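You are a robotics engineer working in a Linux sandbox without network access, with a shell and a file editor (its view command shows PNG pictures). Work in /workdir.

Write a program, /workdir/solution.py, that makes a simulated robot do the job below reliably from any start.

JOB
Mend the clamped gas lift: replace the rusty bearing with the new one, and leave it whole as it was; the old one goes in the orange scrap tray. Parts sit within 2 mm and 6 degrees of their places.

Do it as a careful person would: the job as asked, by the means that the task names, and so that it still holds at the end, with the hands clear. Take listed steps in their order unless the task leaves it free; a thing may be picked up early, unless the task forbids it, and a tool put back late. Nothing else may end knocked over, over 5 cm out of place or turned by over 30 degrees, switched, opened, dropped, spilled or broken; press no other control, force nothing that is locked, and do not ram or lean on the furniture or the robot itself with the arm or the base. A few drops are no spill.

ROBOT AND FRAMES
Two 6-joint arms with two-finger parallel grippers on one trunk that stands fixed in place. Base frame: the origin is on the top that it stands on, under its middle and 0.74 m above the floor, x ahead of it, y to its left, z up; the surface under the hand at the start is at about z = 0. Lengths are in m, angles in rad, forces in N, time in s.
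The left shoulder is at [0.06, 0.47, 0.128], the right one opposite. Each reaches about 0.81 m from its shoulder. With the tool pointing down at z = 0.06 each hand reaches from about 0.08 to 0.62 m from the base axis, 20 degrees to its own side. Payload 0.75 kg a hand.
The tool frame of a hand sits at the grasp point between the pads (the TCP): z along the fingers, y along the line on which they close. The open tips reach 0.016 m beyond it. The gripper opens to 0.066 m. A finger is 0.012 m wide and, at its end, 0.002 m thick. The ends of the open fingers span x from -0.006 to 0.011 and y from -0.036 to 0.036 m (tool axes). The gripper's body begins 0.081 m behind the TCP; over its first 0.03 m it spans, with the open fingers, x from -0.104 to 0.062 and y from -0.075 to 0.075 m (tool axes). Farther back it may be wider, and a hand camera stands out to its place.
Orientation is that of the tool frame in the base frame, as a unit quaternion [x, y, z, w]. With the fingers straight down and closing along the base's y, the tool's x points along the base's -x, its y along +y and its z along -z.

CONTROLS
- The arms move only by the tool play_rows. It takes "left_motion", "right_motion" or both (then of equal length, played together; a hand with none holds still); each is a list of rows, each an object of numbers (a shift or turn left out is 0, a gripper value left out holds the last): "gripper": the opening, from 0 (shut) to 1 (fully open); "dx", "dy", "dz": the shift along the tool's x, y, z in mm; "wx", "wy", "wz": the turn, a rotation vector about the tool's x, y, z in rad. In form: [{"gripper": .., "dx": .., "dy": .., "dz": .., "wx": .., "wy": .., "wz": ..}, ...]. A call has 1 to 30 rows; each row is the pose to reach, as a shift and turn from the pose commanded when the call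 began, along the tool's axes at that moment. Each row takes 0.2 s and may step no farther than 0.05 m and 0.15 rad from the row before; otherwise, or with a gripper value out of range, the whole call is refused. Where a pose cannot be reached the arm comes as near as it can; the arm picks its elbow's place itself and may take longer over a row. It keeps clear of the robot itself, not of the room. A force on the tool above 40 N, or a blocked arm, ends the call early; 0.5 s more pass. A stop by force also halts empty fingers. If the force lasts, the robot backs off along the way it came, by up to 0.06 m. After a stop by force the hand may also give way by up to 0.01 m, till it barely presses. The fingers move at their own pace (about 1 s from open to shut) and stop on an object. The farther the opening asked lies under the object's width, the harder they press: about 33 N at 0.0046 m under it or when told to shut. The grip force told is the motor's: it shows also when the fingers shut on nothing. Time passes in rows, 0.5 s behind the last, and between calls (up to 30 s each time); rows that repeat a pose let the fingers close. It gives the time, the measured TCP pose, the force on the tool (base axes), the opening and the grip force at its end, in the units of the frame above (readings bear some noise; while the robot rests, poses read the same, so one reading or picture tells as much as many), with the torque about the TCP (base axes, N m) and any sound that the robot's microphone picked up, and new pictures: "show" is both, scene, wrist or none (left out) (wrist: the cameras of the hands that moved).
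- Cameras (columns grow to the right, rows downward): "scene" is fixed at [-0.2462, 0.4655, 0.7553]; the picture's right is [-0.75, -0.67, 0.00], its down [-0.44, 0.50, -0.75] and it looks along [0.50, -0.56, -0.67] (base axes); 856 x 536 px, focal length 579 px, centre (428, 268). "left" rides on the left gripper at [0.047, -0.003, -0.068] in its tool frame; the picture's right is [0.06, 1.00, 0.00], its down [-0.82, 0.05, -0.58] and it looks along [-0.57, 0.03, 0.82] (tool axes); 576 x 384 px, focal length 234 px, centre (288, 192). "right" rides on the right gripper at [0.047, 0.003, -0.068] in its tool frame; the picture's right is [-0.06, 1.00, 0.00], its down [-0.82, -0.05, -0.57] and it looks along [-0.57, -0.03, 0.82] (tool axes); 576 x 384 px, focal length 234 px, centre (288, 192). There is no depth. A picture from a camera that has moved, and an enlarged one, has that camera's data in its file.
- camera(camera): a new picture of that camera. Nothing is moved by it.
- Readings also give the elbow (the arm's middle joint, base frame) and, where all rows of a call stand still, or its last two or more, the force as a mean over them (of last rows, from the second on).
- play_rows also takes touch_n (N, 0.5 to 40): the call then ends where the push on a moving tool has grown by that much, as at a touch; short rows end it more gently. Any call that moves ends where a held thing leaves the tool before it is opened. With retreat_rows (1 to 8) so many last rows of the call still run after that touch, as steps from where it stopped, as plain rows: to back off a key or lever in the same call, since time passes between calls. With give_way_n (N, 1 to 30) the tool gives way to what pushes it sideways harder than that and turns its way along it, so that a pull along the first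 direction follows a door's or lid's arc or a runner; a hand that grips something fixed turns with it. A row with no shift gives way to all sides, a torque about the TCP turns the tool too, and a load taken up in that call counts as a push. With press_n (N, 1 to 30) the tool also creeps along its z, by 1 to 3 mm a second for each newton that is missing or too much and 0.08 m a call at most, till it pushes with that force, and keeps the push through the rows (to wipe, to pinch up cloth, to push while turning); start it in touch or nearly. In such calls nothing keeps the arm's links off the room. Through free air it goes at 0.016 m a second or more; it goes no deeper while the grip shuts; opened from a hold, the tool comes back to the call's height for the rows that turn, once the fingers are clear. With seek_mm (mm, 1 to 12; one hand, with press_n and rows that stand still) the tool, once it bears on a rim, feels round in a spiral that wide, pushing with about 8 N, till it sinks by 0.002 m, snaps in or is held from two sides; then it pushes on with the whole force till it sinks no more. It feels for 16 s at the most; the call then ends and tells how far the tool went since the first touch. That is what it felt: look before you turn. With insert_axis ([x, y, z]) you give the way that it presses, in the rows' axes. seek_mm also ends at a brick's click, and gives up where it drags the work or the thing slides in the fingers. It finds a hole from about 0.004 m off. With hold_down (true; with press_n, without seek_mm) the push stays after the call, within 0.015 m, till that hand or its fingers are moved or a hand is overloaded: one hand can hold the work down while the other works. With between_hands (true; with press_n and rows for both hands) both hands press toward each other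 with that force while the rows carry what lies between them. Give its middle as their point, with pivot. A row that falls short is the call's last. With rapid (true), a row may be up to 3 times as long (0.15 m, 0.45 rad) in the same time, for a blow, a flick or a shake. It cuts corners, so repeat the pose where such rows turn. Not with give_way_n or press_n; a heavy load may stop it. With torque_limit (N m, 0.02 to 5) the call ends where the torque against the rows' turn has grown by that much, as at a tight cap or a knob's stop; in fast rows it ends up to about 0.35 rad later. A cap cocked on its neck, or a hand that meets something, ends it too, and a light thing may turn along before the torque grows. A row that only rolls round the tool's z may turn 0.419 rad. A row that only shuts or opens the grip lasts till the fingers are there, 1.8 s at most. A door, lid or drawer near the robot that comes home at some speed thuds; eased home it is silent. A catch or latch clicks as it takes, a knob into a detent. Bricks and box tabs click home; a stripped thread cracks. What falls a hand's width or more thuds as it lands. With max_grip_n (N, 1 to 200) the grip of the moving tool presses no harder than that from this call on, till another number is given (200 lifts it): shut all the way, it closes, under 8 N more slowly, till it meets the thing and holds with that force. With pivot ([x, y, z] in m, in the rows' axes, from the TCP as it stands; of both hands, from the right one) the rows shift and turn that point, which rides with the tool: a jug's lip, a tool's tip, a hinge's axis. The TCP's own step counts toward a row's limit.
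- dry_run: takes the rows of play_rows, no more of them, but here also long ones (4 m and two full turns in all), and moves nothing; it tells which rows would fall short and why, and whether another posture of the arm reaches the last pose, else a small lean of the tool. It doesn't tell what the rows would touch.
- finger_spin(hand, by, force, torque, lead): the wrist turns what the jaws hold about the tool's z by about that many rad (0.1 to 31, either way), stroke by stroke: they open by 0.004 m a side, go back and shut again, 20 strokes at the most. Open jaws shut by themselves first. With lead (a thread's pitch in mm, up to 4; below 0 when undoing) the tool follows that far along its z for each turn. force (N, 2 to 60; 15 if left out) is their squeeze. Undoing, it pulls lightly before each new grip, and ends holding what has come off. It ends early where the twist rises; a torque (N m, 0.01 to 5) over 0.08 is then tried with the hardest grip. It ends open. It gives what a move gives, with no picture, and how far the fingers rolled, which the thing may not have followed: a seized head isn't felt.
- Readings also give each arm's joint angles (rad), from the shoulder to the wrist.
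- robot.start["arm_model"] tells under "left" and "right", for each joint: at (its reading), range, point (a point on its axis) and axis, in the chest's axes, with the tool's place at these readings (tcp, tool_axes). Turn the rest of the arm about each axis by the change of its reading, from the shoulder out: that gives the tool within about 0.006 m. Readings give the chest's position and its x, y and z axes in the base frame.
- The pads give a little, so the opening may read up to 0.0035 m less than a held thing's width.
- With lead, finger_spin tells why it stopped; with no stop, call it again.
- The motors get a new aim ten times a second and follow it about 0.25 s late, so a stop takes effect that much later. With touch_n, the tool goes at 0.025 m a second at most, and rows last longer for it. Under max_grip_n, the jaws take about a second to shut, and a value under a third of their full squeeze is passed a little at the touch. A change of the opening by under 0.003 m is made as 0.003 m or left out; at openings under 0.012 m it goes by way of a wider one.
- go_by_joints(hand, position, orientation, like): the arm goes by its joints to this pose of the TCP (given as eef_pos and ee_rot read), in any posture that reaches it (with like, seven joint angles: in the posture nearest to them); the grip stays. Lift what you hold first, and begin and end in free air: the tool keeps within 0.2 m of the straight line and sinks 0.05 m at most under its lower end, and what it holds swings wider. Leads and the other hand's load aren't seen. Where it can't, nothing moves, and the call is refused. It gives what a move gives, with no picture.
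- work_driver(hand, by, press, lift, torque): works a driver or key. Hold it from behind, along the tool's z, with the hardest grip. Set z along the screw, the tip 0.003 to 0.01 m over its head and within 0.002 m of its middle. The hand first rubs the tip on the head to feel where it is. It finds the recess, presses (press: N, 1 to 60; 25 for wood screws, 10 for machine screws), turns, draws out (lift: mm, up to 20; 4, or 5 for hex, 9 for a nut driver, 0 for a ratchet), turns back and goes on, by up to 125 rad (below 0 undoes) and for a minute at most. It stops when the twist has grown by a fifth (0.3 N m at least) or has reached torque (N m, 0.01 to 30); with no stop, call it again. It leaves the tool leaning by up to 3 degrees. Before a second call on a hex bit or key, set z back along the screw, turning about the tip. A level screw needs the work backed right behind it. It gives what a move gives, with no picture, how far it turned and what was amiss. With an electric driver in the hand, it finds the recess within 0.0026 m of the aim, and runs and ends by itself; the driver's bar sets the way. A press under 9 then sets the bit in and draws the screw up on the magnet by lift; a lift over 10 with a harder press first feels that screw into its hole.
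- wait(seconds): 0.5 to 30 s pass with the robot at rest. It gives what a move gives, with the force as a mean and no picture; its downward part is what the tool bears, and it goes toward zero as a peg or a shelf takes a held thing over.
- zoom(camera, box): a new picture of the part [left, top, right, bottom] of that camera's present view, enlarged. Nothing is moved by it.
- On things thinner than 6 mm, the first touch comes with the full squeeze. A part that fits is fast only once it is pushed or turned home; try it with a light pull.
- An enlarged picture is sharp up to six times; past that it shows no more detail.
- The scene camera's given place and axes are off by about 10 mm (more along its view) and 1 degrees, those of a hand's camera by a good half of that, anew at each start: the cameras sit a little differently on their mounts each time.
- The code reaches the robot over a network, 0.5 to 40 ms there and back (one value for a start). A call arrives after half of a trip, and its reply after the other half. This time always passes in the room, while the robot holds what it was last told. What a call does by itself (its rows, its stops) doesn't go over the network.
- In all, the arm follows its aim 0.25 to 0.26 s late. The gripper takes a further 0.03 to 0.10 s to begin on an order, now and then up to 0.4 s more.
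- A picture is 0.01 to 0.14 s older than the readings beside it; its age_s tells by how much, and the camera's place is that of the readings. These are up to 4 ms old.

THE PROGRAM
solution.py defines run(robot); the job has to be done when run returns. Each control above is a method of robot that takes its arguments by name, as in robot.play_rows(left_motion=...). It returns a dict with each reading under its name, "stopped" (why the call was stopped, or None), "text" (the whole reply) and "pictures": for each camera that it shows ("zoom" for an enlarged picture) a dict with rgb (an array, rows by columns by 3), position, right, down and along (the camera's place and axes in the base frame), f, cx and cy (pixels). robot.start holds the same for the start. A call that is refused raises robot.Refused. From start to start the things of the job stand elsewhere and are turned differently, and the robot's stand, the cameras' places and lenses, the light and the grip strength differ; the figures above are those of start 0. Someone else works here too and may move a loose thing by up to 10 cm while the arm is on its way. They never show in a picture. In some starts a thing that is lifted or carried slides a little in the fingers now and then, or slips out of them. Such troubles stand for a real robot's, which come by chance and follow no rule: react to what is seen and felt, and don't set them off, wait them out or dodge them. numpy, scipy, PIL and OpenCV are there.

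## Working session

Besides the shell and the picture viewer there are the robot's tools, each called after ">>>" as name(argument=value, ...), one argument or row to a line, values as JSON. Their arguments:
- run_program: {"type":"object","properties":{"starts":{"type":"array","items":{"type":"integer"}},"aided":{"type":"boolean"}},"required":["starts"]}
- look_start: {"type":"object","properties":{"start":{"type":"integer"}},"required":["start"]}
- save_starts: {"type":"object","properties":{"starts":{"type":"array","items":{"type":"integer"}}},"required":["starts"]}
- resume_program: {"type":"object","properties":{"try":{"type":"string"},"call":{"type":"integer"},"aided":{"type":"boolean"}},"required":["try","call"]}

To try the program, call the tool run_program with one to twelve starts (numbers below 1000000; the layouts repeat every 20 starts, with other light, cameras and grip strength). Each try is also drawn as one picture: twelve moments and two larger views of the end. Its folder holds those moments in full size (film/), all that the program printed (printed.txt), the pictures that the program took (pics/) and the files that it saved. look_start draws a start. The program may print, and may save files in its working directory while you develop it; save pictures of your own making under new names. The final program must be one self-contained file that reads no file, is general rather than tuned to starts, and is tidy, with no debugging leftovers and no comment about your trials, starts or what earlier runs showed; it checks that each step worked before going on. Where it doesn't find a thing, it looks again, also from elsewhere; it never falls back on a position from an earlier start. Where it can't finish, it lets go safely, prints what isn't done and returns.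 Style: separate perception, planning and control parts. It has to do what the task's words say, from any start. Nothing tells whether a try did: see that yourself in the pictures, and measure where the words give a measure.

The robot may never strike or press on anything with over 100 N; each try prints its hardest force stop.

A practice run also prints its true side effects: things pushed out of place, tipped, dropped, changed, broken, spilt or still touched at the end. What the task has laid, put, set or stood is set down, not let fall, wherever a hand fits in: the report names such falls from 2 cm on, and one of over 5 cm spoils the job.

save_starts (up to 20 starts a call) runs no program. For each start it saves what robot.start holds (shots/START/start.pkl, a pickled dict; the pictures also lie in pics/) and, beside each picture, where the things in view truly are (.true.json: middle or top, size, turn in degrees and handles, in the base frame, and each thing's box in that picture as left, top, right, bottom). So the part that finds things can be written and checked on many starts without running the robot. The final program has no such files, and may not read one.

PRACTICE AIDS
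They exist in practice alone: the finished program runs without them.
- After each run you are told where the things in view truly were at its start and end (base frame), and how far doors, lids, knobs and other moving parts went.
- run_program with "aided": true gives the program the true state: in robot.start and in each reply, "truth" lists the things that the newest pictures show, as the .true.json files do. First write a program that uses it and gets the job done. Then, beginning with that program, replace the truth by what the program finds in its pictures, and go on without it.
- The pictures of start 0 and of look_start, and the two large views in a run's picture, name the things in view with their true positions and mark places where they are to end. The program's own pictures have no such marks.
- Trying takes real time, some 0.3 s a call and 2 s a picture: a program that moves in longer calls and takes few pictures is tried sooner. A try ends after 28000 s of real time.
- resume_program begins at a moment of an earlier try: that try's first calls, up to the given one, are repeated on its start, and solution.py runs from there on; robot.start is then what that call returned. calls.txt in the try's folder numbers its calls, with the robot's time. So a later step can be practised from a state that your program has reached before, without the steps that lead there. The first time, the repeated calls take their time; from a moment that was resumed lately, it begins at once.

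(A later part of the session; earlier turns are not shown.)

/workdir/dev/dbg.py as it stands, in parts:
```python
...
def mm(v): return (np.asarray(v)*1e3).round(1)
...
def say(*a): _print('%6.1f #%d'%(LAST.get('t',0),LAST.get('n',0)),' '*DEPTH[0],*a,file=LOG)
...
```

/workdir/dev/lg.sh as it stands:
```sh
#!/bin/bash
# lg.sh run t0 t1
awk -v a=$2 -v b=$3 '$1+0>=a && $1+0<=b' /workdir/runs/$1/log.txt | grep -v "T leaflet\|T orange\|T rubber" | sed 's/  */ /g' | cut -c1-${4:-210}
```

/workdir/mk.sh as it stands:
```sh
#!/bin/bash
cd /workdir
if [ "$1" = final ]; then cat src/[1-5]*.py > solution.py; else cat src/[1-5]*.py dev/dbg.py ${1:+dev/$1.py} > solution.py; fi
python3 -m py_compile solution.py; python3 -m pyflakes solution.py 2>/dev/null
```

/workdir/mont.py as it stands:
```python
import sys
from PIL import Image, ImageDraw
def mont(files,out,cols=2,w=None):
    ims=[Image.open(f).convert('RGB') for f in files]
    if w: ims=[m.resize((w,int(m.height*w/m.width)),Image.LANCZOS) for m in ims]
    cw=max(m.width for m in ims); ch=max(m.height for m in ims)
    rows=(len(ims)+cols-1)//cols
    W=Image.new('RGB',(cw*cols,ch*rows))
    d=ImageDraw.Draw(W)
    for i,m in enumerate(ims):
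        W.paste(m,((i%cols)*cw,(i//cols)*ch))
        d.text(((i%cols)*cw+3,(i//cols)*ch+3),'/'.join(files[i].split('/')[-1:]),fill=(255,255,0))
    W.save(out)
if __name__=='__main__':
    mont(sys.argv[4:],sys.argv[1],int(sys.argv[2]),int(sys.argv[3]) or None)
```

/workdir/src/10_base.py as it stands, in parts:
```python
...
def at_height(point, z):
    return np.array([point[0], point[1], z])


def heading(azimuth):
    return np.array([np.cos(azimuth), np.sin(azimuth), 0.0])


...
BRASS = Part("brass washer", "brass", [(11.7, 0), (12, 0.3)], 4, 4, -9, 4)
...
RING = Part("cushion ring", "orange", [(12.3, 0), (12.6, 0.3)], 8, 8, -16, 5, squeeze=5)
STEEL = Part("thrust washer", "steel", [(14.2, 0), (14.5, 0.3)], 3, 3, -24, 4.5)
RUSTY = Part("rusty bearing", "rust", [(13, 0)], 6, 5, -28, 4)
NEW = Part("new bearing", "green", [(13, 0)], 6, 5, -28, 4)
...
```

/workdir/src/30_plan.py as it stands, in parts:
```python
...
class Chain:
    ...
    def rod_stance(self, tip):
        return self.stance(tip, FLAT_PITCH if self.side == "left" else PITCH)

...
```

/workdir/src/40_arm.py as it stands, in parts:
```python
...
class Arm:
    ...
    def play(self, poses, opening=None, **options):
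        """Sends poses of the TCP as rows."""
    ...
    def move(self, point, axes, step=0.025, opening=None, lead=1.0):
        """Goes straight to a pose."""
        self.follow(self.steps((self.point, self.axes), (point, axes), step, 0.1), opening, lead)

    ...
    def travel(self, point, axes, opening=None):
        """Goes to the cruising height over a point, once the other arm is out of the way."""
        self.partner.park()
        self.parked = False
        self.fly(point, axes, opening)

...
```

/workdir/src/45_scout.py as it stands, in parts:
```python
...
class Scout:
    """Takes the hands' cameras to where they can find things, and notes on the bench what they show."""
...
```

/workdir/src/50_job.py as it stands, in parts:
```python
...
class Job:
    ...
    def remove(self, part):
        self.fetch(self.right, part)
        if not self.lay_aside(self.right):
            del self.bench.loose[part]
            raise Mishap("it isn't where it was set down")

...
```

View /workdir/m.png

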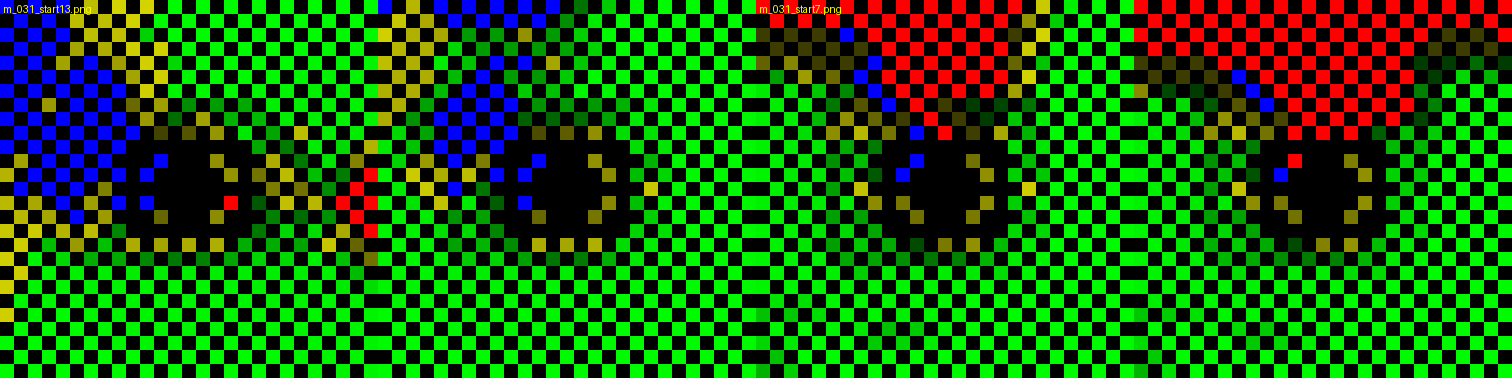

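```bash
cd /workdir && cat > dev/e17.py <<'E'


TODO={NEW,STEEL,RING,BRASS,RUSTY}
def spoil(bench,arm):
    part=arm.load
    if part not in TODO: return
    TODO.remove(part); tip=bench.tips[arm.side]
    rng=np.random.default_rng(int(tip[0]*1e6)+len(TODO)); ax=arm.chain.rod_stance(tip)
    p=tip+rng.uniform(.008,.05)*heading(rng.uniform(0,6.3))
    arm.travel(tip,ax); arm.move(at_height(p,tip[2]+.02),ax); arm.load=None
    arm.play([arm.commanded]*6,part.opening+.01); arm.load=part; say('DROPPED',part.name,mm(arm.point-tip))
    arm.play([arm.commanded]*8,0)
_thread=Job.thread
def thread(s,arm): spoil(s.bench,arm); _thread(s,arm)
Job.thread=thread
_tray=Scout.approach_tray
def tray(s,arm): spoil(s.bench,arm); return _tray(s,arm)
Scout.approach_tray=tray
E
./mk.sh e17
```

```text
(no output)
```

>>> run_program(
  starts=[17,18,13,3],
  aided=true,
)

```text
start 17: the program ran to its end; ended at 751 s after 458 calls; force stops 0; side effects: none; picture: runs/032_start17/film.png
truly, at the start (base frame, m): new bearing middle [0.283, -0.203, 0.01], turned -98.0 degrees; outer tube middle [0.3, 0.0, 0.133], turned -90.0 degrees; brass washer middle [0.3, 0.0, 0.196], turned -90.0 degrees; retaining cap middle [0.3, 0.0, 0.207], turned -90.0 degrees; orange scrap tray top [0.164, 0.195, 0.004], turned -86.0 degrees; orange scrap tray middle [0.164, 0.195, 0.014], turned -86.0 degrees
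truly, at the end (base frame, m): rubber bumper middle [0.3, 0.0, 0.135], turned -90.0 degrees; thrust washer middle [0.3, 0.0, 0.171], turned -92.0 degrees; new bearing middle [0.34, 0.118, 0.004], turned -20.0 degrees; thrust washer middle [0.476, -0.42, 0.002], turned -156.0 degrees; cushion ring middle [0.404, -0.502, 0.004], turned -167.0 degrees; outer tube middle [0.006, -0.161, 0.061], turned -59.0 degrees; brass washer middle [0.407, -0.442, 0.002], turned -153.0 degrees; retaining cap middle [0.447, -0.472, 0.008], turned -155.0 degrees; rusty bearing middle [0.166, 0.191, 0.008], turned 127.0 degrees; orange scrap tray top [0.165, 0.193, 0.004], turned -86.0 degrees; leaflet middle [0.451, 0.111, 0.133], turned -92.0 degrees; orange scrap tray middle [0.165, 0.193, 0.014], turned -86.0 degrees
348 Trying to put the rusty bearing into the tray: it has slipped out of the fingers
389 Trying to put the rusty bearing into the tray: the fingers missed it
587 Trying to put on the new bearing: it has slipped out of the fingers
656 Trying to put on the new bearing: it isn't on the table
752 Stopped: the new bearing can't be found. Not done: put on the new bearing, put on the thrust washer, put on the cushion ring, put on the outer tube, put on the brass washer, put on the retaining cap, withdraw the hands.
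752 END cpu 33

start 18: the program ran to its end; ended at 362 s after 242 calls; force stops 0; side effects: gl worn was dropped, not set down; picture: runs/032_start18/film.png
truly, at the start (base frame, m): new bearing middle [0.255, -0.181, 0.01], turned -82.0 degrees; outer tube middle [0.3, 0.0, 0.133], turned -90.0 degrees; brass washer middle [0.3, 0.0, 0.196], turned -90.0 degrees; retaining cap middle [0.3, 0.0, 0.207], turned -90.0 degrees; orange scrap tray top [0.176, 0.133, 0.004], turned -81.0 degrees
truly, at the end (base frame, m): rubber bumper middle [0.3, 0.0, 0.135], turned -90.0 degrees; thrust washer middle [0.3, 0.0, 0.171], turned -91.0 degrees; new bearing middle [0.255, -0.181, 0.01], turned -82.0 degrees; thrust washer middle [0.497, -0.505, 0.002], turned -161.0 degrees; cushion ring middle [0.41, -0.442, 0.004], turned -136.0 degrees; outer tube middle [0.007, -0.175, 0.061], turned -55.0 degrees; brass washer middle [0.42, -0.514, 0.002], turned -145.0 degrees; retaining cap middle [0.449, -0.474, 0.008], turned -156.0 degrees; rusty bearing middle [0.388, -0.023, 0.004], turned -170.0 degrees; orange scrap tray top [0.176, 0.133, 0.004], turned -81.0 degrees
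336 Trying to put the rusty bearing into the tray: it has slipped out of the fingers
343 Trying to put the rusty bearing into the tray: no hand reaches it
346 Trying to put the rusty bearing into the tray: no hand reaches it
348 Trying to put the rusty bearing into the tray: no hand reaches it
350 Trying to put the rusty bearing into the tray: no hand reaches it
352 Trying to put the rusty bearing into the tray: no hand reaches it
354 Trying to put the rusty bearing into the tray: no hand reaches it
356 Trying to put the rusty bearing into the tray: no hand reaches it
362 Stopped: 8 attempts have failed. Not done: put the rusty bearing into the tray, put on the new bearing, put on the thrust washer, put on the cushion ring, put on the outer tube, put on the brass washer, put on the retaining cap, withdraw the hands.
362 END cpu 12

start 13: the program ran to its end; ended at 818 s after 531 calls; force stops 0; side effects: none; picture: runs/032_start13/film.png
truly, at the start (base frame, m): new bearing middle [0.283, -0.2, 0.01], turned -83.0 degrees; outer tube middle [0.3, 0.0, 0.133], turned -90.0 degrees; brass washer middle [0.3, 0.0, 0.196], turned -90.0 degrees; retaining cap middle [0.3, 0.0, 0.207], turned -90.0 degrees; orange scrap tray top [0.29, 0.212, 0.004], turned -113.0 degrees; orange scrap tray middle [0.29, 0.212, 0.014], turned -113.0 degrees; leaflet middle [0.529, 0.119, 0.133], turned -87.0 degrees
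truly, at the end (base frame, m): rubber bumper middle [0.3, 0.0, 0.135], turned -90.0 degrees; thrust washer middle [0.3, 0.0, 0.171], turned -81.0 degrees; new bearing middle [0.283, -0.2, 0.01], turned -83.0 degrees; thrust washer middle [0.49, -0.434, 0.009], turned -139.0 degrees; cushion ring middle [0.412, -0.505, 0.004], turned -149.0 degrees; outer tube middle [0.012, -0.164, 0.061], turned -55.0 degrees; brass washer middle [0.421, -0.434, 0.002], turned -150.0 degrees; retaining cap middle [0.449, -0.475, 0.008], turned -156.0 degrees; orange scrap tray top [0.29, 0.212, 0.004], turned -113.0 degrees; orange scrap tray middle [0.29, 0.212, 0.014], turned -113.0 degrees; leaflet middle [0.529, 0.119, 0.133], turned -87.0 degrees
305 Trying to put the rusty bearing into the tray: it isn't where it should be
565 Trying to put the rusty bearing into the tray: it isn't on the table
818 Stopped: the rusty bearing can't be found. Not done: put the rusty bearing into the tray, put on the new bearing, put on the thrust washer, put on the cushion ring, put on the outer tube, put on the brass washer, put on the retaining cap, withdraw the hands.
818 END cpu 370

start 3: the program ran to its end; ended at 1395 s after 987 calls; force stops 0; side effects: none; picture: runs/032_start3/film.png
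truly, at the start (base frame, m): new bearing middle [0.287, -0.206, 0.015], turned -99.0 degrees; outer tube middle [0.3, 0.0, 0.133], turned -90.0 degrees; brass washer middle [0.3, 0.0, 0.196], turned -90.0 degrees; retaining cap middle [0.3, 0.0, 0.207], turned -90.0 degrees; orange scrap tray top [0.316, 0.17, 0.004], turned -65.0 degrees; orange scrap tray middle [0.316, 0.17, 0.014], turned -65.0 degrees
truly, at the end (base frame, m): rubber bumper middle [0.3, 0.0, 0.135], turned -90.0 degrees; thrust washer middle [0.3, 0.0, 0.172], turned -85.0 degrees; new bearing middle [0.3, 0.0, 0.177], turned -169.0 degrees; thrust washer middle [0.449, 0.014, 0.002], turned 36.0 degrees; cushion ring middle [0.414, -0.493, 0.004], turned -140.0 degrees; outer tube middle [0.013, -0.171, 0.061], turned -56.0 degrees; brass washer middle [0.413, -0.433, 0.002], turned -132.0 degrees; retaining cap middle [0.449, -0.464, 0.008], turned -155.0 degrees; rusty bearing middle [0.314, 0.179, 0.008], turned -122.0 degrees; orange scrap tray top [0.31, 0.18, 0.004], turned -67.0 degrees; orange scrap tray middle [0.31, 0.18, 0.014], turned -67.0 degrees
340 Trying to put the rusty bearing into the tray: it has slipped out of the fingers
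385 Trying to put the rusty bearing into the tray: the tray isn't where it was
577 Trying to put on the new bearing: it has slipped out of the fingers
698 Trying to put on the thrust washer: it has slipped out of the fingers
1042 Trying to put on the thrust washer: it isn't on the table
1395 Stopped: the thrust washer can't be found. Not done: put on the thrust washer, put on the cushion ring, put on the outer tube, put on the brass washer, put on the retaining cap, withdraw the hands.
1395 END cpu 573
```

```bash
cd /workdir && f() { grep "pic " runs/$1/log.txt | awk -v t=$2 '$1+0>=t {printf "%03d\n",$4}' | sed -n "$3" | while read n; do ls runs/$1/${n}_*.png; done; }; python3 mont.py m.png 3 530 $(f 032_start17 590 '2,3p') $(f 032_start18 340 '1p') $(f 032_start3 700 '2,3p') $(f 032_start13 265 '2p'); dev/lg.sh 032_start13 255 306 150 | grep -v "seated\|T new\|T outer\|T retaining\|T brass\|T cush\|FETCH\|REMOVE" | head -40
```

```text
 256.3 #172 settle 2 [[1.4 1.4 -55.3] [0.9 1.5 3.1 F-0] [0.7 1.6 -0.6 F-2]] bias [-0.9 1.1 1.2]
 256.3 #173 pic 46 at [295.9 -0.9 194.7]
 256.3 #173 find_part thrust washer [296.7 1.1 179.4] 0.008 0.006 -> <[296.4 1. 179. ] tilt 0.0 sh 1.00>
 256.3 #173 hover -> <[296.4 1. 179. ] tilt 0.0 sh 1.00>
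 264.3 #178 sink True [[0.5 -0.8 -2.4 F0] [1.3 0.8 1.2 F-3] [0.7 -0.6 -0.9 F1] [0.3 0.8 -0.6 F-3] [0.6 0.1 0.2 F-2]] off [-0.6 -0.1 -0.2] at [295.7 -0
 268.8 #182 settle 4 [[0.6 0.1 -1.8] [-0.3 -0.4 -2.3 F2] [-0.9 -1.2 -1.4 F1] [0.3 1.1 1.9 F-3] [-0.4 0.1 0.3 F-1]] bias [-0.2 0.7 -0.2]
 270.5 #183 T thrust washer [0.3, 0.0, 0.182] tilt 2
 270.5 #183 grip 25.8 33.0 at [295.7 0.4 174.6]
 273.6 #184 T thrust washer [0.3, 0.001, 0.221] tilt 2
 273.6 #185 T thrust washer [0.3, 0.0, 0.171] tilt 2
 273.6 #185 T thrust washer [0.3, 0.0, 0.221] tilt 2
 273.6 #185 T rusty bearing [0.3, 0.0, 0.216] tilt 2
 273.6 #185 pic 47 at [296.8 -0.3 213.6]
 273.6 #185 find_part thrust washer [296.8 0.5 218.6] 0.009 0.005 -> <[296.9 1.7 218.7] tilt 0.0 sh 0.86>
 273.6 #185 check_grip right -> [ 4.3 -0.1 -3.4]
 273.6 #185 LAY_ASIDE right
 280.0 #187 T thrust washer [0.486, -0.429, 0.254] tilt 2
 280.0 #187 T rusty bearing [0.485, -0.429, 0.248] tilt 2
 280.0 #187 SET_DOWN right [ 480. -430. -2.2] az25/30 az25/30
 282.9 #188 T thrust washer [0.3, 0.0, 0.171] tilt 2
 282.9 #188 T thrust washer [0.488, -0.434, 0.019] tilt 2
 282.9 #188 T rusty bearing [0.488, -0.434, 0.013] tilt 2
 282.9 #188 settle 1 [[-0.5 0.2 -236.1] [-1.4 -0.4 -0.8 F0]] bias [-0.7 0.6 -0.5]
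 284.5 #189 T thrust washer [0.486, -0.435, 0.013] tilt 2
 284.5 #189 T rusty bearing [0.486, -0.435, 0.008] tilt 2
 285.8 #190 T thrust washer [0.3, 0.0, 0.171] tilt 2
 285.8 #190 T thrust washer [0.487, -0.435, 0.011] tilt 2
 285.8 #190 T rusty bearing [0.487, -0.435, 0.005] tilt 2
 287.1 #191 T thrust washer [0.488, -0.434, 0.009] tilt 2
 287.1 #191 T rusty bearing [0.488, -0.434, 0.004] tilt 1
 288.9 #192 T thrust washer [0.3, 0.0, 0.171] tilt 2
 288.9 #192 T thrust washer [0.489, -0.434, 0.009] tilt 0
 288.9 #192 T rusty bearing [0.489, -0.435, 0.004] tilt 0
 291.0 #193 T thrust washer [0.49, -0.434, 0.009] tilt 0
 291.0 #193 T rusty bearing [0.49, -0.435, 0.004] tilt 0
 291.0 #193 sink False [[0.6 0.5 2.0 F-1] [-0.5 -0.2 1.0 F0] [-1.3 -1.0 -1.2 F1] [-2.4 -0.6 -3.6 F4] [-3.2 -0.6 -7.3 F8]] off [ 3.2 0.6 30.6] at [ 483
 292.1 #194 T thrust washer [0.3, 0.0, 0.171] tilt 2
 295.0 #197 pic 48 at [ 482. -431.2 33.2]
 295.0 #197 find_part thrust washer [ 483.2 -429.4 6.4] 0.010 0.010 -> <[ 484.7 -429.9 8.5] tilt 0.0 sh 1.00>
 295.0 #197 set_down -> <[ 484.7 -429.9 8.5] tilt 0.0 sh 1.00>
```

View /workdir/m.png

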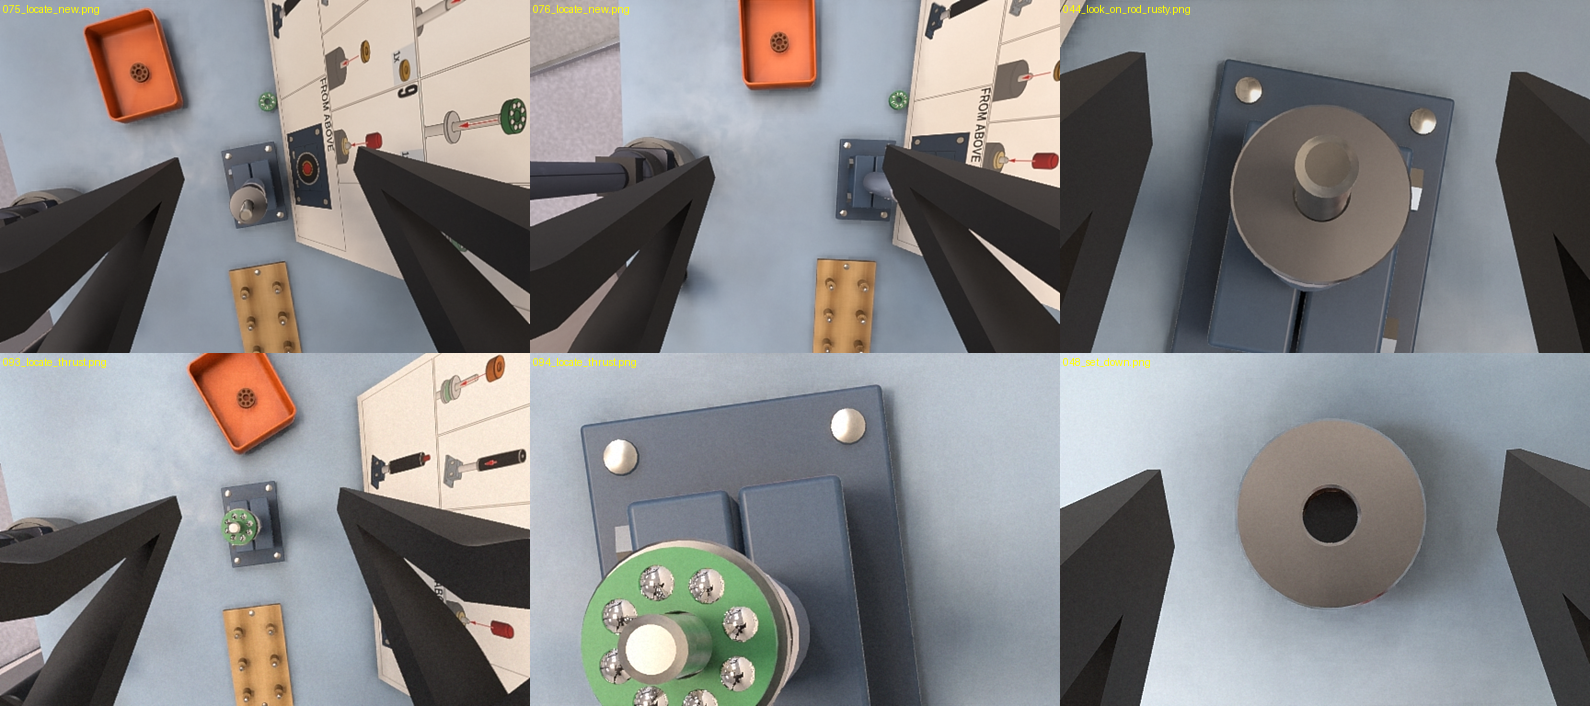

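```bash
cd /workdir; ls; wc -l src/*; cat mk.sh; cat src/10_base*
```

```text
__pycache__
dev
m.png
m2.png
m_031_start13.png
m_031_start7.png
mk.sh
mont.py
old
pics
runs
shots
solution.py
src
start0
  119 src/10_base.py
  399 src/20_see.py
  281 src/30_plan.py
  222 src/40_arm.py
  215 src/45_scout.py
  276 src/50_job.py
 1512 total
#!/bin/bash
cd /workdir
if [ "$1" = final ]; then cat src/[1-5]*.py > solution.py; else cat src/[1-5]*.py dev/dbg.py ${1:+dev/$1.py} > solution.py; fi
python3 -m py_compile solution.py; python3 -m pyflakes solution.py 2>/dev/null
"""Mends a clamped gas lift: takes it apart, swaps the rusty bearing for the new one and builds it up again.

The file has six parts: the things of the job, perception, planning, control, scouting, and the job's steps.
Both hands work leaning forward, so that their cameras look straight down past the pads.
"""
from collections import namedtuple
from contextlib import suppress
from itertools import islice, product

import cv2
import numpy as np
from scipy import ndimage
from scipy.spatial.transform import Rotation

MM = 1e-3
UP = np.array([0.0, 0.0, 1.0])


def turn(vector):
    """The rotation matrix of a rotation vector."""
    return cv2.Rodrigues(np.asarray(vector, float))[0]


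def turn_of(matrix):
    """The rotation vector of a rotation matrix."""
    return Rotation.from_matrix(matrix).as_rotvec()


def unit(vectors):
    return vectors / np.linalg.norm(vectors, axis=-1, keepdims=True)


def wrap(angle):
    return (angle + np.pi) % (2 * np.pi) - np.pi


def at_height(point, z):
    return np.array([point[0], point[1], z])


def heading(azimuth):
    return np.array([np.cos(azimuth), np.sin(azimuth), 0.0])


def apart(a, b):
    """The level distance between points."""
    return np.linalg.norm((np.asarray(a) - b)[..., :2], axis=-1)


class Mishap(Exception):
    """A step went wrong, and may be tried again."""


class Failure(Exception):
    """The job can't go on."""


# ---------------------------------------------------------------------------------------------------------
# The things of the job
# ---------------------------------------------------------------------------------------------------------

class Part:
    """A round part of the lift; its measures are given in mm.

    rims: the outer edges of its top as seen from above, each as radius and depth under the top.
    height, mouth: how far its top lies over its foot, and over where the rod enters it.
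    seat: how far its top lies over the rod's tip in the whole lift.
    hold: how far under its top the pads take it.
    flare: how much its radius grows from its rims to its middle.
    sag: how far its weight pulls a hand down.
    doubt: how far off its height may seem in a picture.
    squeeze: the hardest grip that leaves it round, in N.
    underside: the paint round its open end, if it has a right way up."""

    def __init__(self, name, paint, rims, height, mouth, seat, hold, flare=0.0, sag=0, doubt=4.5, squeeze=200,
                 underside=None):
        self.name, self.paint, self.squeeze, self.underside = name, paint, squeeze, underside
        self.rims = np.array(rims) * MM
        self.radius = self.rims[:, 0].max() + flare * MM
        self.height, self.mouth, self.seat, self.hold = np.array([height, mouth, seat, hold]) * MM
        self.sag, self.doubt = sag * MM, doubt * MM
        self.opening = 2 * self.radius + max(9 * MM, 0.6 * self.radius)
        self.hang = max(self.height - self.hold, 0)


CAP = Part("retaining cap", "red", [(8, 0), (9.5, 1.5)], 16, 16, 8, 11, doubt=2, underside="red")
BRASS = Part("brass washer", "brass", [(11.7, 0), (12, 0.3)], 4, 4, -9, 4)
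TUBE = Part("outer tube", "black", [(23.5, 0.8)], 121, 3, -13, 48, flare=1.5, sag=3, doubt=2, underside="paper")
RING = Part("cushion ring", "orange", [(12.3, 0), (12.6, 0.3)], 8, 8, -16, 5, squeeze=5)
STEEL = Part("thrust washer", "steel", [(14.2, 0), (14.5, 0.3)], 3, 3, -24, 4.5)
RUSTY = Part("rusty bearing", "rust", [(13, 0)], 6, 5, -28, 4)
NEW = Part("new bearing", "green", [(13, 0)], 6, 5, -28, 4)

COVERS = (CAP, BRASS, TUBE, RING, STEEL)  # what has to come off the rod before the bearing, from the top

ROD_HEIGHT = 0.207
PLATE_SIZE, PLATE_HEIGHT = (0.12, 0.08), 8 * MM
CLAMP_SIZE, CLAMP_HEIGHT = (0.066, 0.05), 43 * MM
BOARD_SIZE, BOARD_HEIGHT = (0.17, 0.09), 6 * MM
PEGS = np.array([(x, y, 0) for x in (-0.05, 0, 0.05) for y in (-0.025, 0.025)])
TRAY_SIZE, TRAY_HEIGHT, TRAY_FLOOR = (0.13, 0.10), 28 * MM, 4 * MM
LEAFLET_HEIGHT = 0.27
TRUNK = (0, 0, 0.055, 1)  # x, y, radius and top

TABLE_COLOUR = np.array([0.59, 0.65, 0.72])
PAINTS = {  # the ranges of hue, saturation and value, in a light that gives the table its colour
    "red": ((-15, 10), (0.5, 1), (0.2, 9)),
    "orange": ((11, 33), (0.62, 1), (0.25, 9)),
    "rust": ((10, 28), (0.4, 0.8), (0.1, 0.85)),
    "brass": ((33, 56), (0.58, 1), (0.1, 9)),
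    "wood": ((24, 50), (0.28, 0.66), (0.25, 9)),
    "green": ((85, 170), (0.18, 1), (0.15, 9)),
    "steel": ((-60, 300), (0, 0.3), (0.1, 9)),
    "black": ((-60, 300), (0, 1), (0, 0.33)),
    "paper": ((-30, 90), (0, 0.25), (0.55, 9)),
    "table": ((185, 235), (0.07, 0.45), (0.42, 9)),
}
```

```bash
cd /workdir; cat src/20_see*
```

```text
# ---------------------------------------------------------------------------------------------------------
# Perception
# ---------------------------------------------------------------------------------------------------------

WORK_MIDDLE, WORK_REACH = np.array([0.3, 0.0, 0.0]), 0.45

Sighting = namedtuple("Sighting", "place axes share")


class View:
    """A picture, with the place and the axes of its camera in the base frame."""

    def __init__(self, picture, gains=None):
        self.rgb = np.asarray(picture["rgb"], np.float32)[..., :3]
        self.focal = float(picture["f"])
        self.middle = np.array([picture["cx"], picture["cy"]], float)
        self.position = np.array(picture["position"], float)
        self.axes = Rotation.from_matrix(
            np.column_stack([picture["right"], picture["down"], picture["along"]])).as_matrix()
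        self.gains = self.balance() if gains is None else gains

    def project(self, points):
        local = (np.asarray(points) - self.position) @ self.axes
        return self.middle + self.focal * local[..., :2] / np.maximum(local[..., 2:], 1e-4)

    def on_level(self, points, z):
        """Where the lines of sight to some points meet the height z."""
        rays = points - self.position
        return self.position + rays * (z - self.position[2]) / rays[..., 2:]

    def shows(self, points, margin=2):
        pixels = self.project(points)
        size = np.array(self.rgb.shape[1::-1])
        return np.all((pixels > margin) & (pixels < size - margin), axis=-1)

    def pixel_size(self, point):
        return float((np.asarray(point) - self.position) @ self.axes[:, 2]) / self.focal

    def sample(self, points, blur=0.0):
        """The colours at a two-dimensional array of points."""
        image = cv2.GaussianBlur(self.rgb, (0, 0), blur) if blur > 0.3 else self.rgb
        pixels = (self.project(points) - 0.5).astype(np.float32)
        return cv2.remap(image, pixels[..., 0], pixels[..., 1], cv2.INTER_LINEAR,
                         borderMode=cv2.BORDER_REPLICATE)

    def balance(self):
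        """The gains that give the table, the bluest of the bright surfaces, its own colour."""
        colours = self.rgb[::4, ::4].reshape(-1, 3) + 1
        bright = colours[colours[:, 2] > 0.6 * np.percentile(colours[:, 2], 90)]
        blue = bright[:, 1:].mean(1) / bright[:, 0]
        table = bright[blue > np.percentile(blue, 97) - 0.07]
        return (TABLE_COLOUR / np.median(table, axis=0)).astype(np.float32)

    def painted(self, points, paint):
        """Which of a two-dimensional array of points show a paint."""
        tones = cv2.cvtColor(self.sample(points, 0.7) * self.gains, cv2.COLOR_RGB2HSV)
        tones[..., 0] = (tones[..., 0] + 60) % 360 - 60
        low, high = np.array(PAINTS[paint]).T
        return np.all((tones >= low) & (tones <= high), axis=-1) & self.shows(points)


class Outline:
    """Points along an edge, each with the edge's direction and its outward normal."""

    def __init__(self, points, tangents, normals):
        self.points, self.tangents, self.normals = points, tangents, normals

    @staticmethod
    def circle(radius, count=96):
        angles = (np.arange(count) + 0.5) * 2 * np.pi / count
        normals = np.column_stack([np.cos(angles), np.sin(angles), 0 * angles])
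        return Outline(radius * normals, np.cross(UP, normals), normals)

    @staticmethod
    def circles(rims):
        return Outline.join([Outline.circle(radius).placed(-below * UP) for radius, below in rims])

    @staticmethod
    def line(start, end, normal, count):
        points = np.linspace(start, end, count)
        return Outline(points, np.tile(unit(points[-1] - points[0]), (count, 1)),
                       np.tile(np.asarray(normal, float), (count, 1)))

    @staticmethod
    def rectangle(size, corner=4 * MM):
        sides = []
        for across, along in ((0, 1), (1, 0)):
            reach = np.eye(3)[along] * (size[along] / 2 - corner)
            for normal in (np.eye(3)[across], -np.eye(3)[across]):
                middle = normal * size[across] / 2
                sides.append(Outline.line(middle - reach, middle + reach, normal, int(size[along] / (3 * MM))))
        return Outline.join(sides)

    @staticmethod
    def flank(radius, length):
        """A cylinder along z, as it is seen from the side of its x."""
        angles = np.linspace(-0.9, 0.9, 20)
        arc = np.column_stack([np.cos(angles), np.sin(angles), 0 * angles])
        edges = []
        for sign in (-1, 1):
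            side = np.array([0, sign, 0])
            edges.append(Outline.line(radius * side - 0.38 * length * UP, radius * side + 0.38 * length * UP, side,
                                      int(16 * length / radius)))
            edges.append(Outline(radius * arc + sign * length / 2 * UP, np.cross(UP, arc), 0 * arc + sign * UP))
        return Outline.join(edges)

    @staticmethod
    def join(outlines):
        return Outline(*(np.concatenate([getattr(o, name) for o in outlines])
                         for name in ("points", "tangents", "normals")))

    def placed(self, position, axes=np.eye(3)):
        return Outline(position + self.points @ axes.T, self.tangents @ axes.T, self.normals @ axes.T)


def level_grid(middle, half, step):
    offsets = np.arange(-int(half / step), int(half / step) + 1) * step
    x, y = np.meshgrid(offsets, offsets)
    return middle + np.stack([x, y, 0 * x], -1)


def edge_field(view, grid, step, paint=None):
    """How edge-like each grid point is, as the cosine and sine of twice the edge's direction; and its paint."""
    pixel = view.pixel_size(grid[len(grid) // 2, len(grid) // 2])
    image = np.sqrt(view.sample(grid, max(0.8, 0.7 * step / pixel)) + 10)
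    dx = cv2.Sobel(image, cv2.CV_32F, 1, 0) / 8
    dy = cv2.Sobel(image, cv2.CV_32F, 0, 1) / 8
    field = np.stack([(dx * dx - dy * dy).sum(-1), 2 * (dx * dy).sum(-1)], -1)
    strength = np.linalg.norm(field, axis=-1, keepdims=True)
    floor = max(12 * np.percentile(strength, 35), 0.004)
    gain = np.sqrt(strength) / (np.sqrt(strength) + np.sqrt(floor)) / (strength + floor)
    painted = view.painted(grid, paint) if paint else np.zeros(grid.shape[:2])
    return np.dstack([field * gain * view.shows(grid)[..., None], painted]).astype(np.float32)


def edge_scores(field, points, normals, step):
    """How well a field agrees with a level outline that has its paint inside, for its middle at each grid point."""
    half = int(1.03 * np.abs(points[:, :2]).max() / step) + 1
    kernel = np.zeros((2 * half + 1, 2 * half + 1, 3), np.float32)
    nx, ny = normals[:, :2].T
    edge = np.column_stack([nx * nx - ny * ny, 2 * nx * ny, 0 * nx])
    for scale, weights in ((1, edge), (0.97, 0.6 * UP), (1.03, -0.6 * UP)):
        columns, rows = np.round(scale * points[:, :2] / step).astype(int).T + half
        np.add.at(kernel, (rows, columns), weights / len(nx))
    return np.pad(cv2.matchTemplate(field, kernel, cv2.TM_CCORR), half)


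def match_outline(view, outline, guess, search, depth, turns, step, paint=None):
    """The place near guess, and the one of some turns, at which an outline agrees best with the picture."""
    shapes = [view.on_level(outline.placed(guess, axes).points, guess[2]) - guess for axes in turns]
    size = apart(shapes, np.zeros(3)).max()
    count = int(size * depth / (view.position[2] - guess[2]) / step + 0.7)
    grid = level_grid(guess, 1.04 * (size + count * step) + search + 3 * step, step)
    field, near = edge_field(view, grid, step, paint), apart(grid, guess) <= search + step
    best = (-1.0, guess, turns[0])
    for axes, points in zip(turns, shapes):
        for scale in 1 + step / size * np.arange(-count, count + 1):
            scores = edge_scores(field, scale * points, outline.normals @ axes.T, step) * near
            if scores.max() > best[0]:
                seen = grid[np.unravel_index(scores.argmax(), scores.shape)]
                best = (scores.max(), view.position + (seen - view.position) / scale, axes)
    return best[1:]


def trace_edges(view, outline, reach, darker_inside):
    """Looks for the edge near each point of an outline.

    Gives which points have one, and for each the normal of the plane through the camera and that
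    edge, and the shift along this normal that brings the point into the plane."""
    step = 0.4 * view.pixel_size(outline.points.mean(0))
    across = np.arange(-int(reach / step) - 10, int(reach / step) + 11) * step
    lines = outline.points[:, None] + across[:, None] * outline.normals[:, None]
    colours = sum(view.sample(lines + k * step * outline.tangents[:, None]) for k in (-6, -3, 0, 3, 6)) / 5
    slope = ndimage.gaussian_filter1d(colours, 2.5, axis=1, order=1)[:, 9:-9]
    slope = slope.mean(-1) if darker_inside else np.linalg.norm(slope, axis=-1)
    peak = slope[:, 1:-1].argmax(1) + 1
    before, top, after = (slope[np.arange(len(peak)), peak + k] for k in (-1, 0, 1))
    found = (top > 0.5) & (top > before) & (top >= after) & view.shows(outline.points)
    fine = 0.5 * (before - after) / np.minimum(before - 2 * top + after, -1e-6)
    edges = outline.points + (across[9:-9][peak] + step * np.clip(fine, -1, 1))[:, None] * outline.normals
    planes = unit(np.cross(edges - view.position, outline.tangents))
    return found, planes, ((view.position - outline.points) * planes).sum(1)


def robust_solve(rows, values, noise, prior):
    """Solves rows @ x = values, discounting outliers; prior is the expected size of each x."""
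    weights = np.ones(len(values))
    for spread in (8, 4, 2, 1, 1, 1):
        normal = rows.T @ (rows * weights[:, None]) + np.diag((noise / np.asarray(prior)) ** 2)
        x = np.linalg.solve(normal, rows.T @ (weights * values))
        weights = 1 / (1 + ((rows @ x - values) / (spread * noise)) ** 2) ** 2
    return x


def fit_outline(view, outline, place, axes, reaches, shift, tilt, darker_inside=False, layers=1):
    """Moves an outline onto its edges, by about shift and tilt at most; tells the share of it that lies on one.

    Of an outline in several layers, such as the rims of a chamfer, any layer counts."""
    start, start_axes = place, axes
    prior = np.concatenate([np.broadcast_to(shift, 3), np.broadcast_to(tilt, 3)])
    noise = 0.7 * view.pixel_size(outline.placed(place, axes).points.mean(0))
    change = np.zeros(6)
    for reach in reaches:
        placed = outline.placed(place, axes)
        found, planes, gaps = trace_edges(view, placed, reach, darker_inside)
        rows = np.hstack([planes, np.cross(placed.points - place, planes)])
        change = robust_solve(rows[found], (gaps + rows @ change)[found], noise, prior)
        place, axes = start + change[:3], turn(change[3:]) @ start_axes
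    found, _, gaps = trace_edges(view, outline.placed(place, axes), reaches[-1], darker_inside)
    on_edge = found & (np.abs(gaps) < 1.5 * noise + 0.1 * MM)
    return Sighting(place, axes, float(on_edge.reshape(layers, -1).any(0).mean()))


CLEAR_SHARE, FAIR_SHARE = 0.87, 0.75  # of an outline that lies on edges: beyond doubt, and enough to reach for it

UPRIGHT, UPTURNED = [np.eye(3)], [turn([np.pi, 0, 0])]
LEANING = [turn(np.radians(tilt) * heading(azimuth)) for tilt in (22, 31, 40, 50, 60)
           for azimuth in np.radians(range(0, 360, 20))]
LYING = [turn(np.pi / 2 * heading(azimuth)) for azimuth in np.radians(range(0, 180, 3))]


def tilt_of(axes):
    return np.arccos(np.clip(axes[2, 2], -1, 1))


def turns_like(axes):
    """Which of the four ways of being turned some axes belong to."""
    tilt = np.degrees(tilt_of(axes))
    return UPRIGHT if tilt < 12 else LEANING if tilt < 85 else LYING if tilt < 95 else UPTURNED


def paint_share(view, paint, outlines):
    return view.painted(np.array([outline.points for outline in outlines]), paint).mean()


def rings(sighting, inner, outer):
    return [Outline.circle(radius, 24).placed(sighting.place, sighting.axes) for radius in np.linspace(inner, outer, 5)]


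def find_face(view, part, guess, search, depth, turns):
    """A part's upper face: it has the part's paint, and a clear rim or another paint round it. Or None."""
    rims, paint = ([(part.radius, 0)], part.underside) if turns is UPTURNED else (part.rims, part.paint)
    outline, radius = Outline.circles(rims), rims[0][0]
    step = max(1.3 * view.pixel_size(guess), 0.16 * MM)
    top, axes = match_outline(view, outline, guess, search, depth, turns, step, paint)
    seen = fit_outline(view, outline, top, axes, (2 * step, 1.5 * step, 1.5 * step), (MM, MM, 0.3 * depth),
                       0.1 if turns is LEANING else 1e-6, layers=len(rims))
    inside = paint_share(view, paint, rings(seen, 0.5 * radius, 0.92 * radius))
    outside = paint_share(view, paint, rings(seen, 1.15 * part.radius, 1.4 * part.radius))
    if part is STEEL:  # its grey is much like the table's
        least_paint, least_rim = 0.8, 0.6 if turns is UPRIGHT else 0.8
    else:
        least_paint, least_rim = 0.35, 0.7 if outside > 0.5 * inside else 0.58
    middle, border = (view.sample(np.array([ring.points for ring in rings(seen, a * radius, b * radius)])).mean() + 15
                      for a, b in ((0.25, 0.4), (0.82, 0.92)))
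    wrong_end = part.underside and (middle < 0.7 * border) != (turns is UPTURNED)
    return None if inside < least_paint or seen.share < least_rim or wrong_end else seen


def find_flank(view, part, guess, search, depth):
    """The highest point over the middle of a part that lies on its side. Or None."""
    middle = guess - part.radius * UP
    sides = [(axes[:, 2], unit(np.cross(axes[:, 2], view.position - middle))) for axes in LYING]
    turns = [np.column_stack([np.cross(side, axis), side, axis]) for axis, side in sides]
    outline = Outline.flank(part.radius, part.height)
    step = max(1.3 * view.pixel_size(middle), part.height / 80, 0.16 * MM)
    middle, axes = match_outline(view, outline, middle, search, depth, turns, step, part.paint)
    seen = fit_outline(view, outline, middle, axes, (3 * step, 2 * step, 1.5 * step), (MM, MM, 0.3 * depth),
                       (1e-6, 1e-6, 0.1))
    inner = Outline.flank(0.7 * part.radius, 0.6 * part.height).placed(seen.place, seen.axes)
    if seen.share < 0.6 or paint_share(view, part.paint, [inner]) < 0.5:
        return None
    return seen._replace(place=seen.place + part.radius * UP)


def clearest(sightings):
    return max(filter(None, sightings), key=lambda sighting: sighting.share, default=None)


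def find_part(view, part, guess, search, depth, turns=UPRIGHT):
    """A part's top within search of guess and within depth of its height, turned in about one of these ways.

    Its shadow can make a flat part seem to lean, so it counts as flat wherever that fits clearly."""
    if turns is LYING:
        return find_flank(view, part, guess, search, depth)
    flat = find_face(view, part, guess, search, depth, UPRIGHT) if turns is LEANING else None
    if flat and flat.share > CLEAR_SHARE:
        return flat
    return clearest([flat, find_face(view, part, guess, search, depth, turns)])


def shows_washer_under(view, top):
    """Whether the thrust washer hangs under the cushion ring: its rim then shows round part of the ring's."""
    middles = level_grid(top - RING.height * UP, 1.3 * MM, 0.15 * MM).reshape(-1, 1, 3)
    inside, outside = (middles + Outline.circle(STEEL.radius + shift).points for shift in (-0.2 * MM, 0.25 * MM))
    clear = apart(view.on_level(inside, top[2]), top) > RING.radius + 0.25 * MM
    edge = np.linalg.norm(view.sample(inside) - view.sample(outside), axis=-1) > 25
    return np.mean(clear & edge & view.painted(inside, STEEL.paint), axis=1).max() > 0.36


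def find_rectangle(view, guess, size, search, yaws):
    """The middle and the axes of a nearly level rectangle near guess."""
    outline = Outline.rectangle(size)
    middle, axes = match_outline(view, outline, guess, search, 8 * MM, [turn(yaw * UP) for yaw in yaws], 1.5 * MM)
    return fit_outline(view, outline, middle, axes, (5 * MM, 3 * MM, 2 * MM, 1.5 * MM, 1.2 * MM), 0.01, 0.05)


def find_patch(view, paint, near, within, area, gap=0.0):
    """The patch of a paint, at the height of near, that comes closest to an area; None if none is like it.

    Pieces within gap of each other are one. Its axes follow its longer side; its share tells how close it comes."""
    step = np.sqrt(area) / 30
    grid = level_grid(near, within, step)
    mask = cv2.morphologyEx(view.painted(grid, paint).astype(np.uint8), cv2.MORPH_OPEN, np.ones((3, 3)))
    mask = cv2.morphologyEx(mask, cv2.MORPH_CLOSE, np.ones((5 + 2 * int(gap / step / 2),) * 2))
    patches = []
    for contour in cv2.findContours(mask, cv2.RETR_EXTERNAL, cv2.CHAIN_APPROX_NONE)[0]:
        ratio = max(cv2.contourArea(cv2.convexHull(contour)), 1) * step ** 2 / area
        middle, (length, width), yaw = cv2.minAreaRect(contour)
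        patches.append(Sighting(grid[0, 0] + step * np.append(middle, 0),
                                turn(np.radians(yaw + 90 * (width > length)) * UP), min(ratio, 1 / ratio)))
    return clearest(patch for patch in patches if patch.share > 0.45)


def find_board(view, near=WORK_MIDDLE, within=WORK_REACH):
    return find_patch(view, "wood", at_height(near, BOARD_HEIGHT), within, np.prod(BOARD_SIZE))


def find_tray(view, near=WORK_MIDDLE, within=WORK_REACH, gap=0.0):
    return find_patch(view, "orange", at_height(near, 0.8 * TRAY_HEIGHT), within, np.prod(TRAY_SIZE), gap)


def find_lift(view):
    """The tip of the whole lift's rod, from the red cap on the black tube; None if the view doesn't show them."""
    grid = level_grid(WORK_MIDDLE + ROD_HEIGHT * UP, WORK_REACH, 3 * MM)
    across = 0.7 * TUBE.radius * unit(np.cross(grid - view.position + 1e-6, UP))
    tube = np.mean([view.painted(grid - below * UP + side * across, TUBE.paint)
                    for below in (0.03, 0.06, 0.09, 0.12) for side in (-1, 1)], axis=0)
    scores = ndimage.uniform_filter(view.painted(grid, CAP.paint) * tube, 6)
    best = np.unravel_index(scores.argmax(), scores.shape)
    return Sighting(grid[best], np.eye(3), scores[best]) if scores[best] > 0.35 else None


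def spot_part(view, part, near, within):
    """The places in a wide view where a part may be, the likeliest and nearest first; not those on the leaflet."""
    step = max(view.pixel_size(near), MM)
    grid = level_grid(near, within + 1.1 * part.radius, step)
    rim = Outline.circle(part.rims[-1, 0])
    edges = edge_scores(edge_field(view, grid, step), rim.points, rim.normals, step)
    painted = view.painted(grid, part.paint) | view.painted(grid, part.underside or part.paint)
    paint = ndimage.uniform_filter(painted.astype(float), int(1.6 * part.radius / step))
    printed = ndimage.uniform_filter(view.painted(grid, "paper").astype(float), int(0.14 / step)) > 0.25
    scores = (edges + 0.1) * (paint + 0.05) * (paint > 0.15) * ~printed
    peaks = (scores == ndimage.maximum_filter(scores, int(2 * part.radius / step))) & (scores > 0.045)
    places = grid[peaks]
    return places[np.argsort(apart(places, near) - 0.3 * scores[peaks])][:6]


def map_table(views, step=5 * MM):
    """A grid over the table with a mask of where it is bare, and points on the leaflet, which leans away."""
    grid = level_grid(WORK_MIDDLE, 0.7, step)
    bare = np.any([view.painted(grid, "table") for view in views], axis=0)
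    paper = np.any([view.painted(grid, "paper") for view in views], axis=0) & ~bare & (grid[..., 0] > 0.2)
    paper = ndimage.binary_opening(ndimage.binary_closing(paper, np.ones((3, 3))), np.ones((4, 4)))
    sheet = grid + np.minimum(2.5 * step * paper.cumsum(1), LEAFLET_HEIGHT)[..., None] * UP
    return (grid, ndimage.median_filter(bare, 3)), sheet[::3, ::3][paper[::3, ::3]]


FINGER_CORNER = np.array([-5 * MM, 0.0, 16 * MM])
FINGER_TIP_WIDTH = 10 * MM
PAD_THICKNESS = 0.5 * MM
FINGER_UNDERSIDE = unit(np.array([-0.165, 0.0, -1.0]))


def finger_outline(opening):
    """The tip edge and the lower edge of both pads, in the tool frame."""
    edges = []
    for side in (-1, 1):
        corner = FINGER_CORNER + [0, side * (opening / 2 + PAD_THICKNESS), 0]
        tip = np.array([FINGER_TIP_WIDTH, 0, 0])
        edges.append(Outline.line(corner + 0.1 * tip, corner + 0.9 * tip, [0, -side, 0], 20))
        edges.append(Outline.line(corner + 2 * MM * FINGER_UNDERSIDE, corner + 26 * MM * FINGER_UNDERSIDE,
                                  [0, -side, 0], 24))
    return Outline.join(edges)


def find_fingers(view, tcp, axes, opening):
    """The tool's place and axes as the picture shows them."""
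    fingers = finger_outline(opening)
    outline = fingers.placed(tcp, axes)
    steps = np.arange(-20, 21, 1.6) * MM
    shifts = np.stack(np.meshgrid(steps, steps, steps), -1).reshape(-1, 3) @ view.axes.T
    points, normals = outline.points[::3], outline.normals[::3]
    inside, outside = (view.sample(shifts[:, None] + points + k * 1.2 * MM * normals, 2).mean(-1) for k in (-1, 1))
    contrast = np.clip((outside - inside) / (outside + inside + 1), 0, 0.4).mean(1)
    return fit_outline(view, fingers, tcp + shifts[contrast.argmax()], axes,
                       (2.5 * MM, 1.5 * MM, MM, 0.6 * MM), 0.02, 0.003, darker_inside=True)
```

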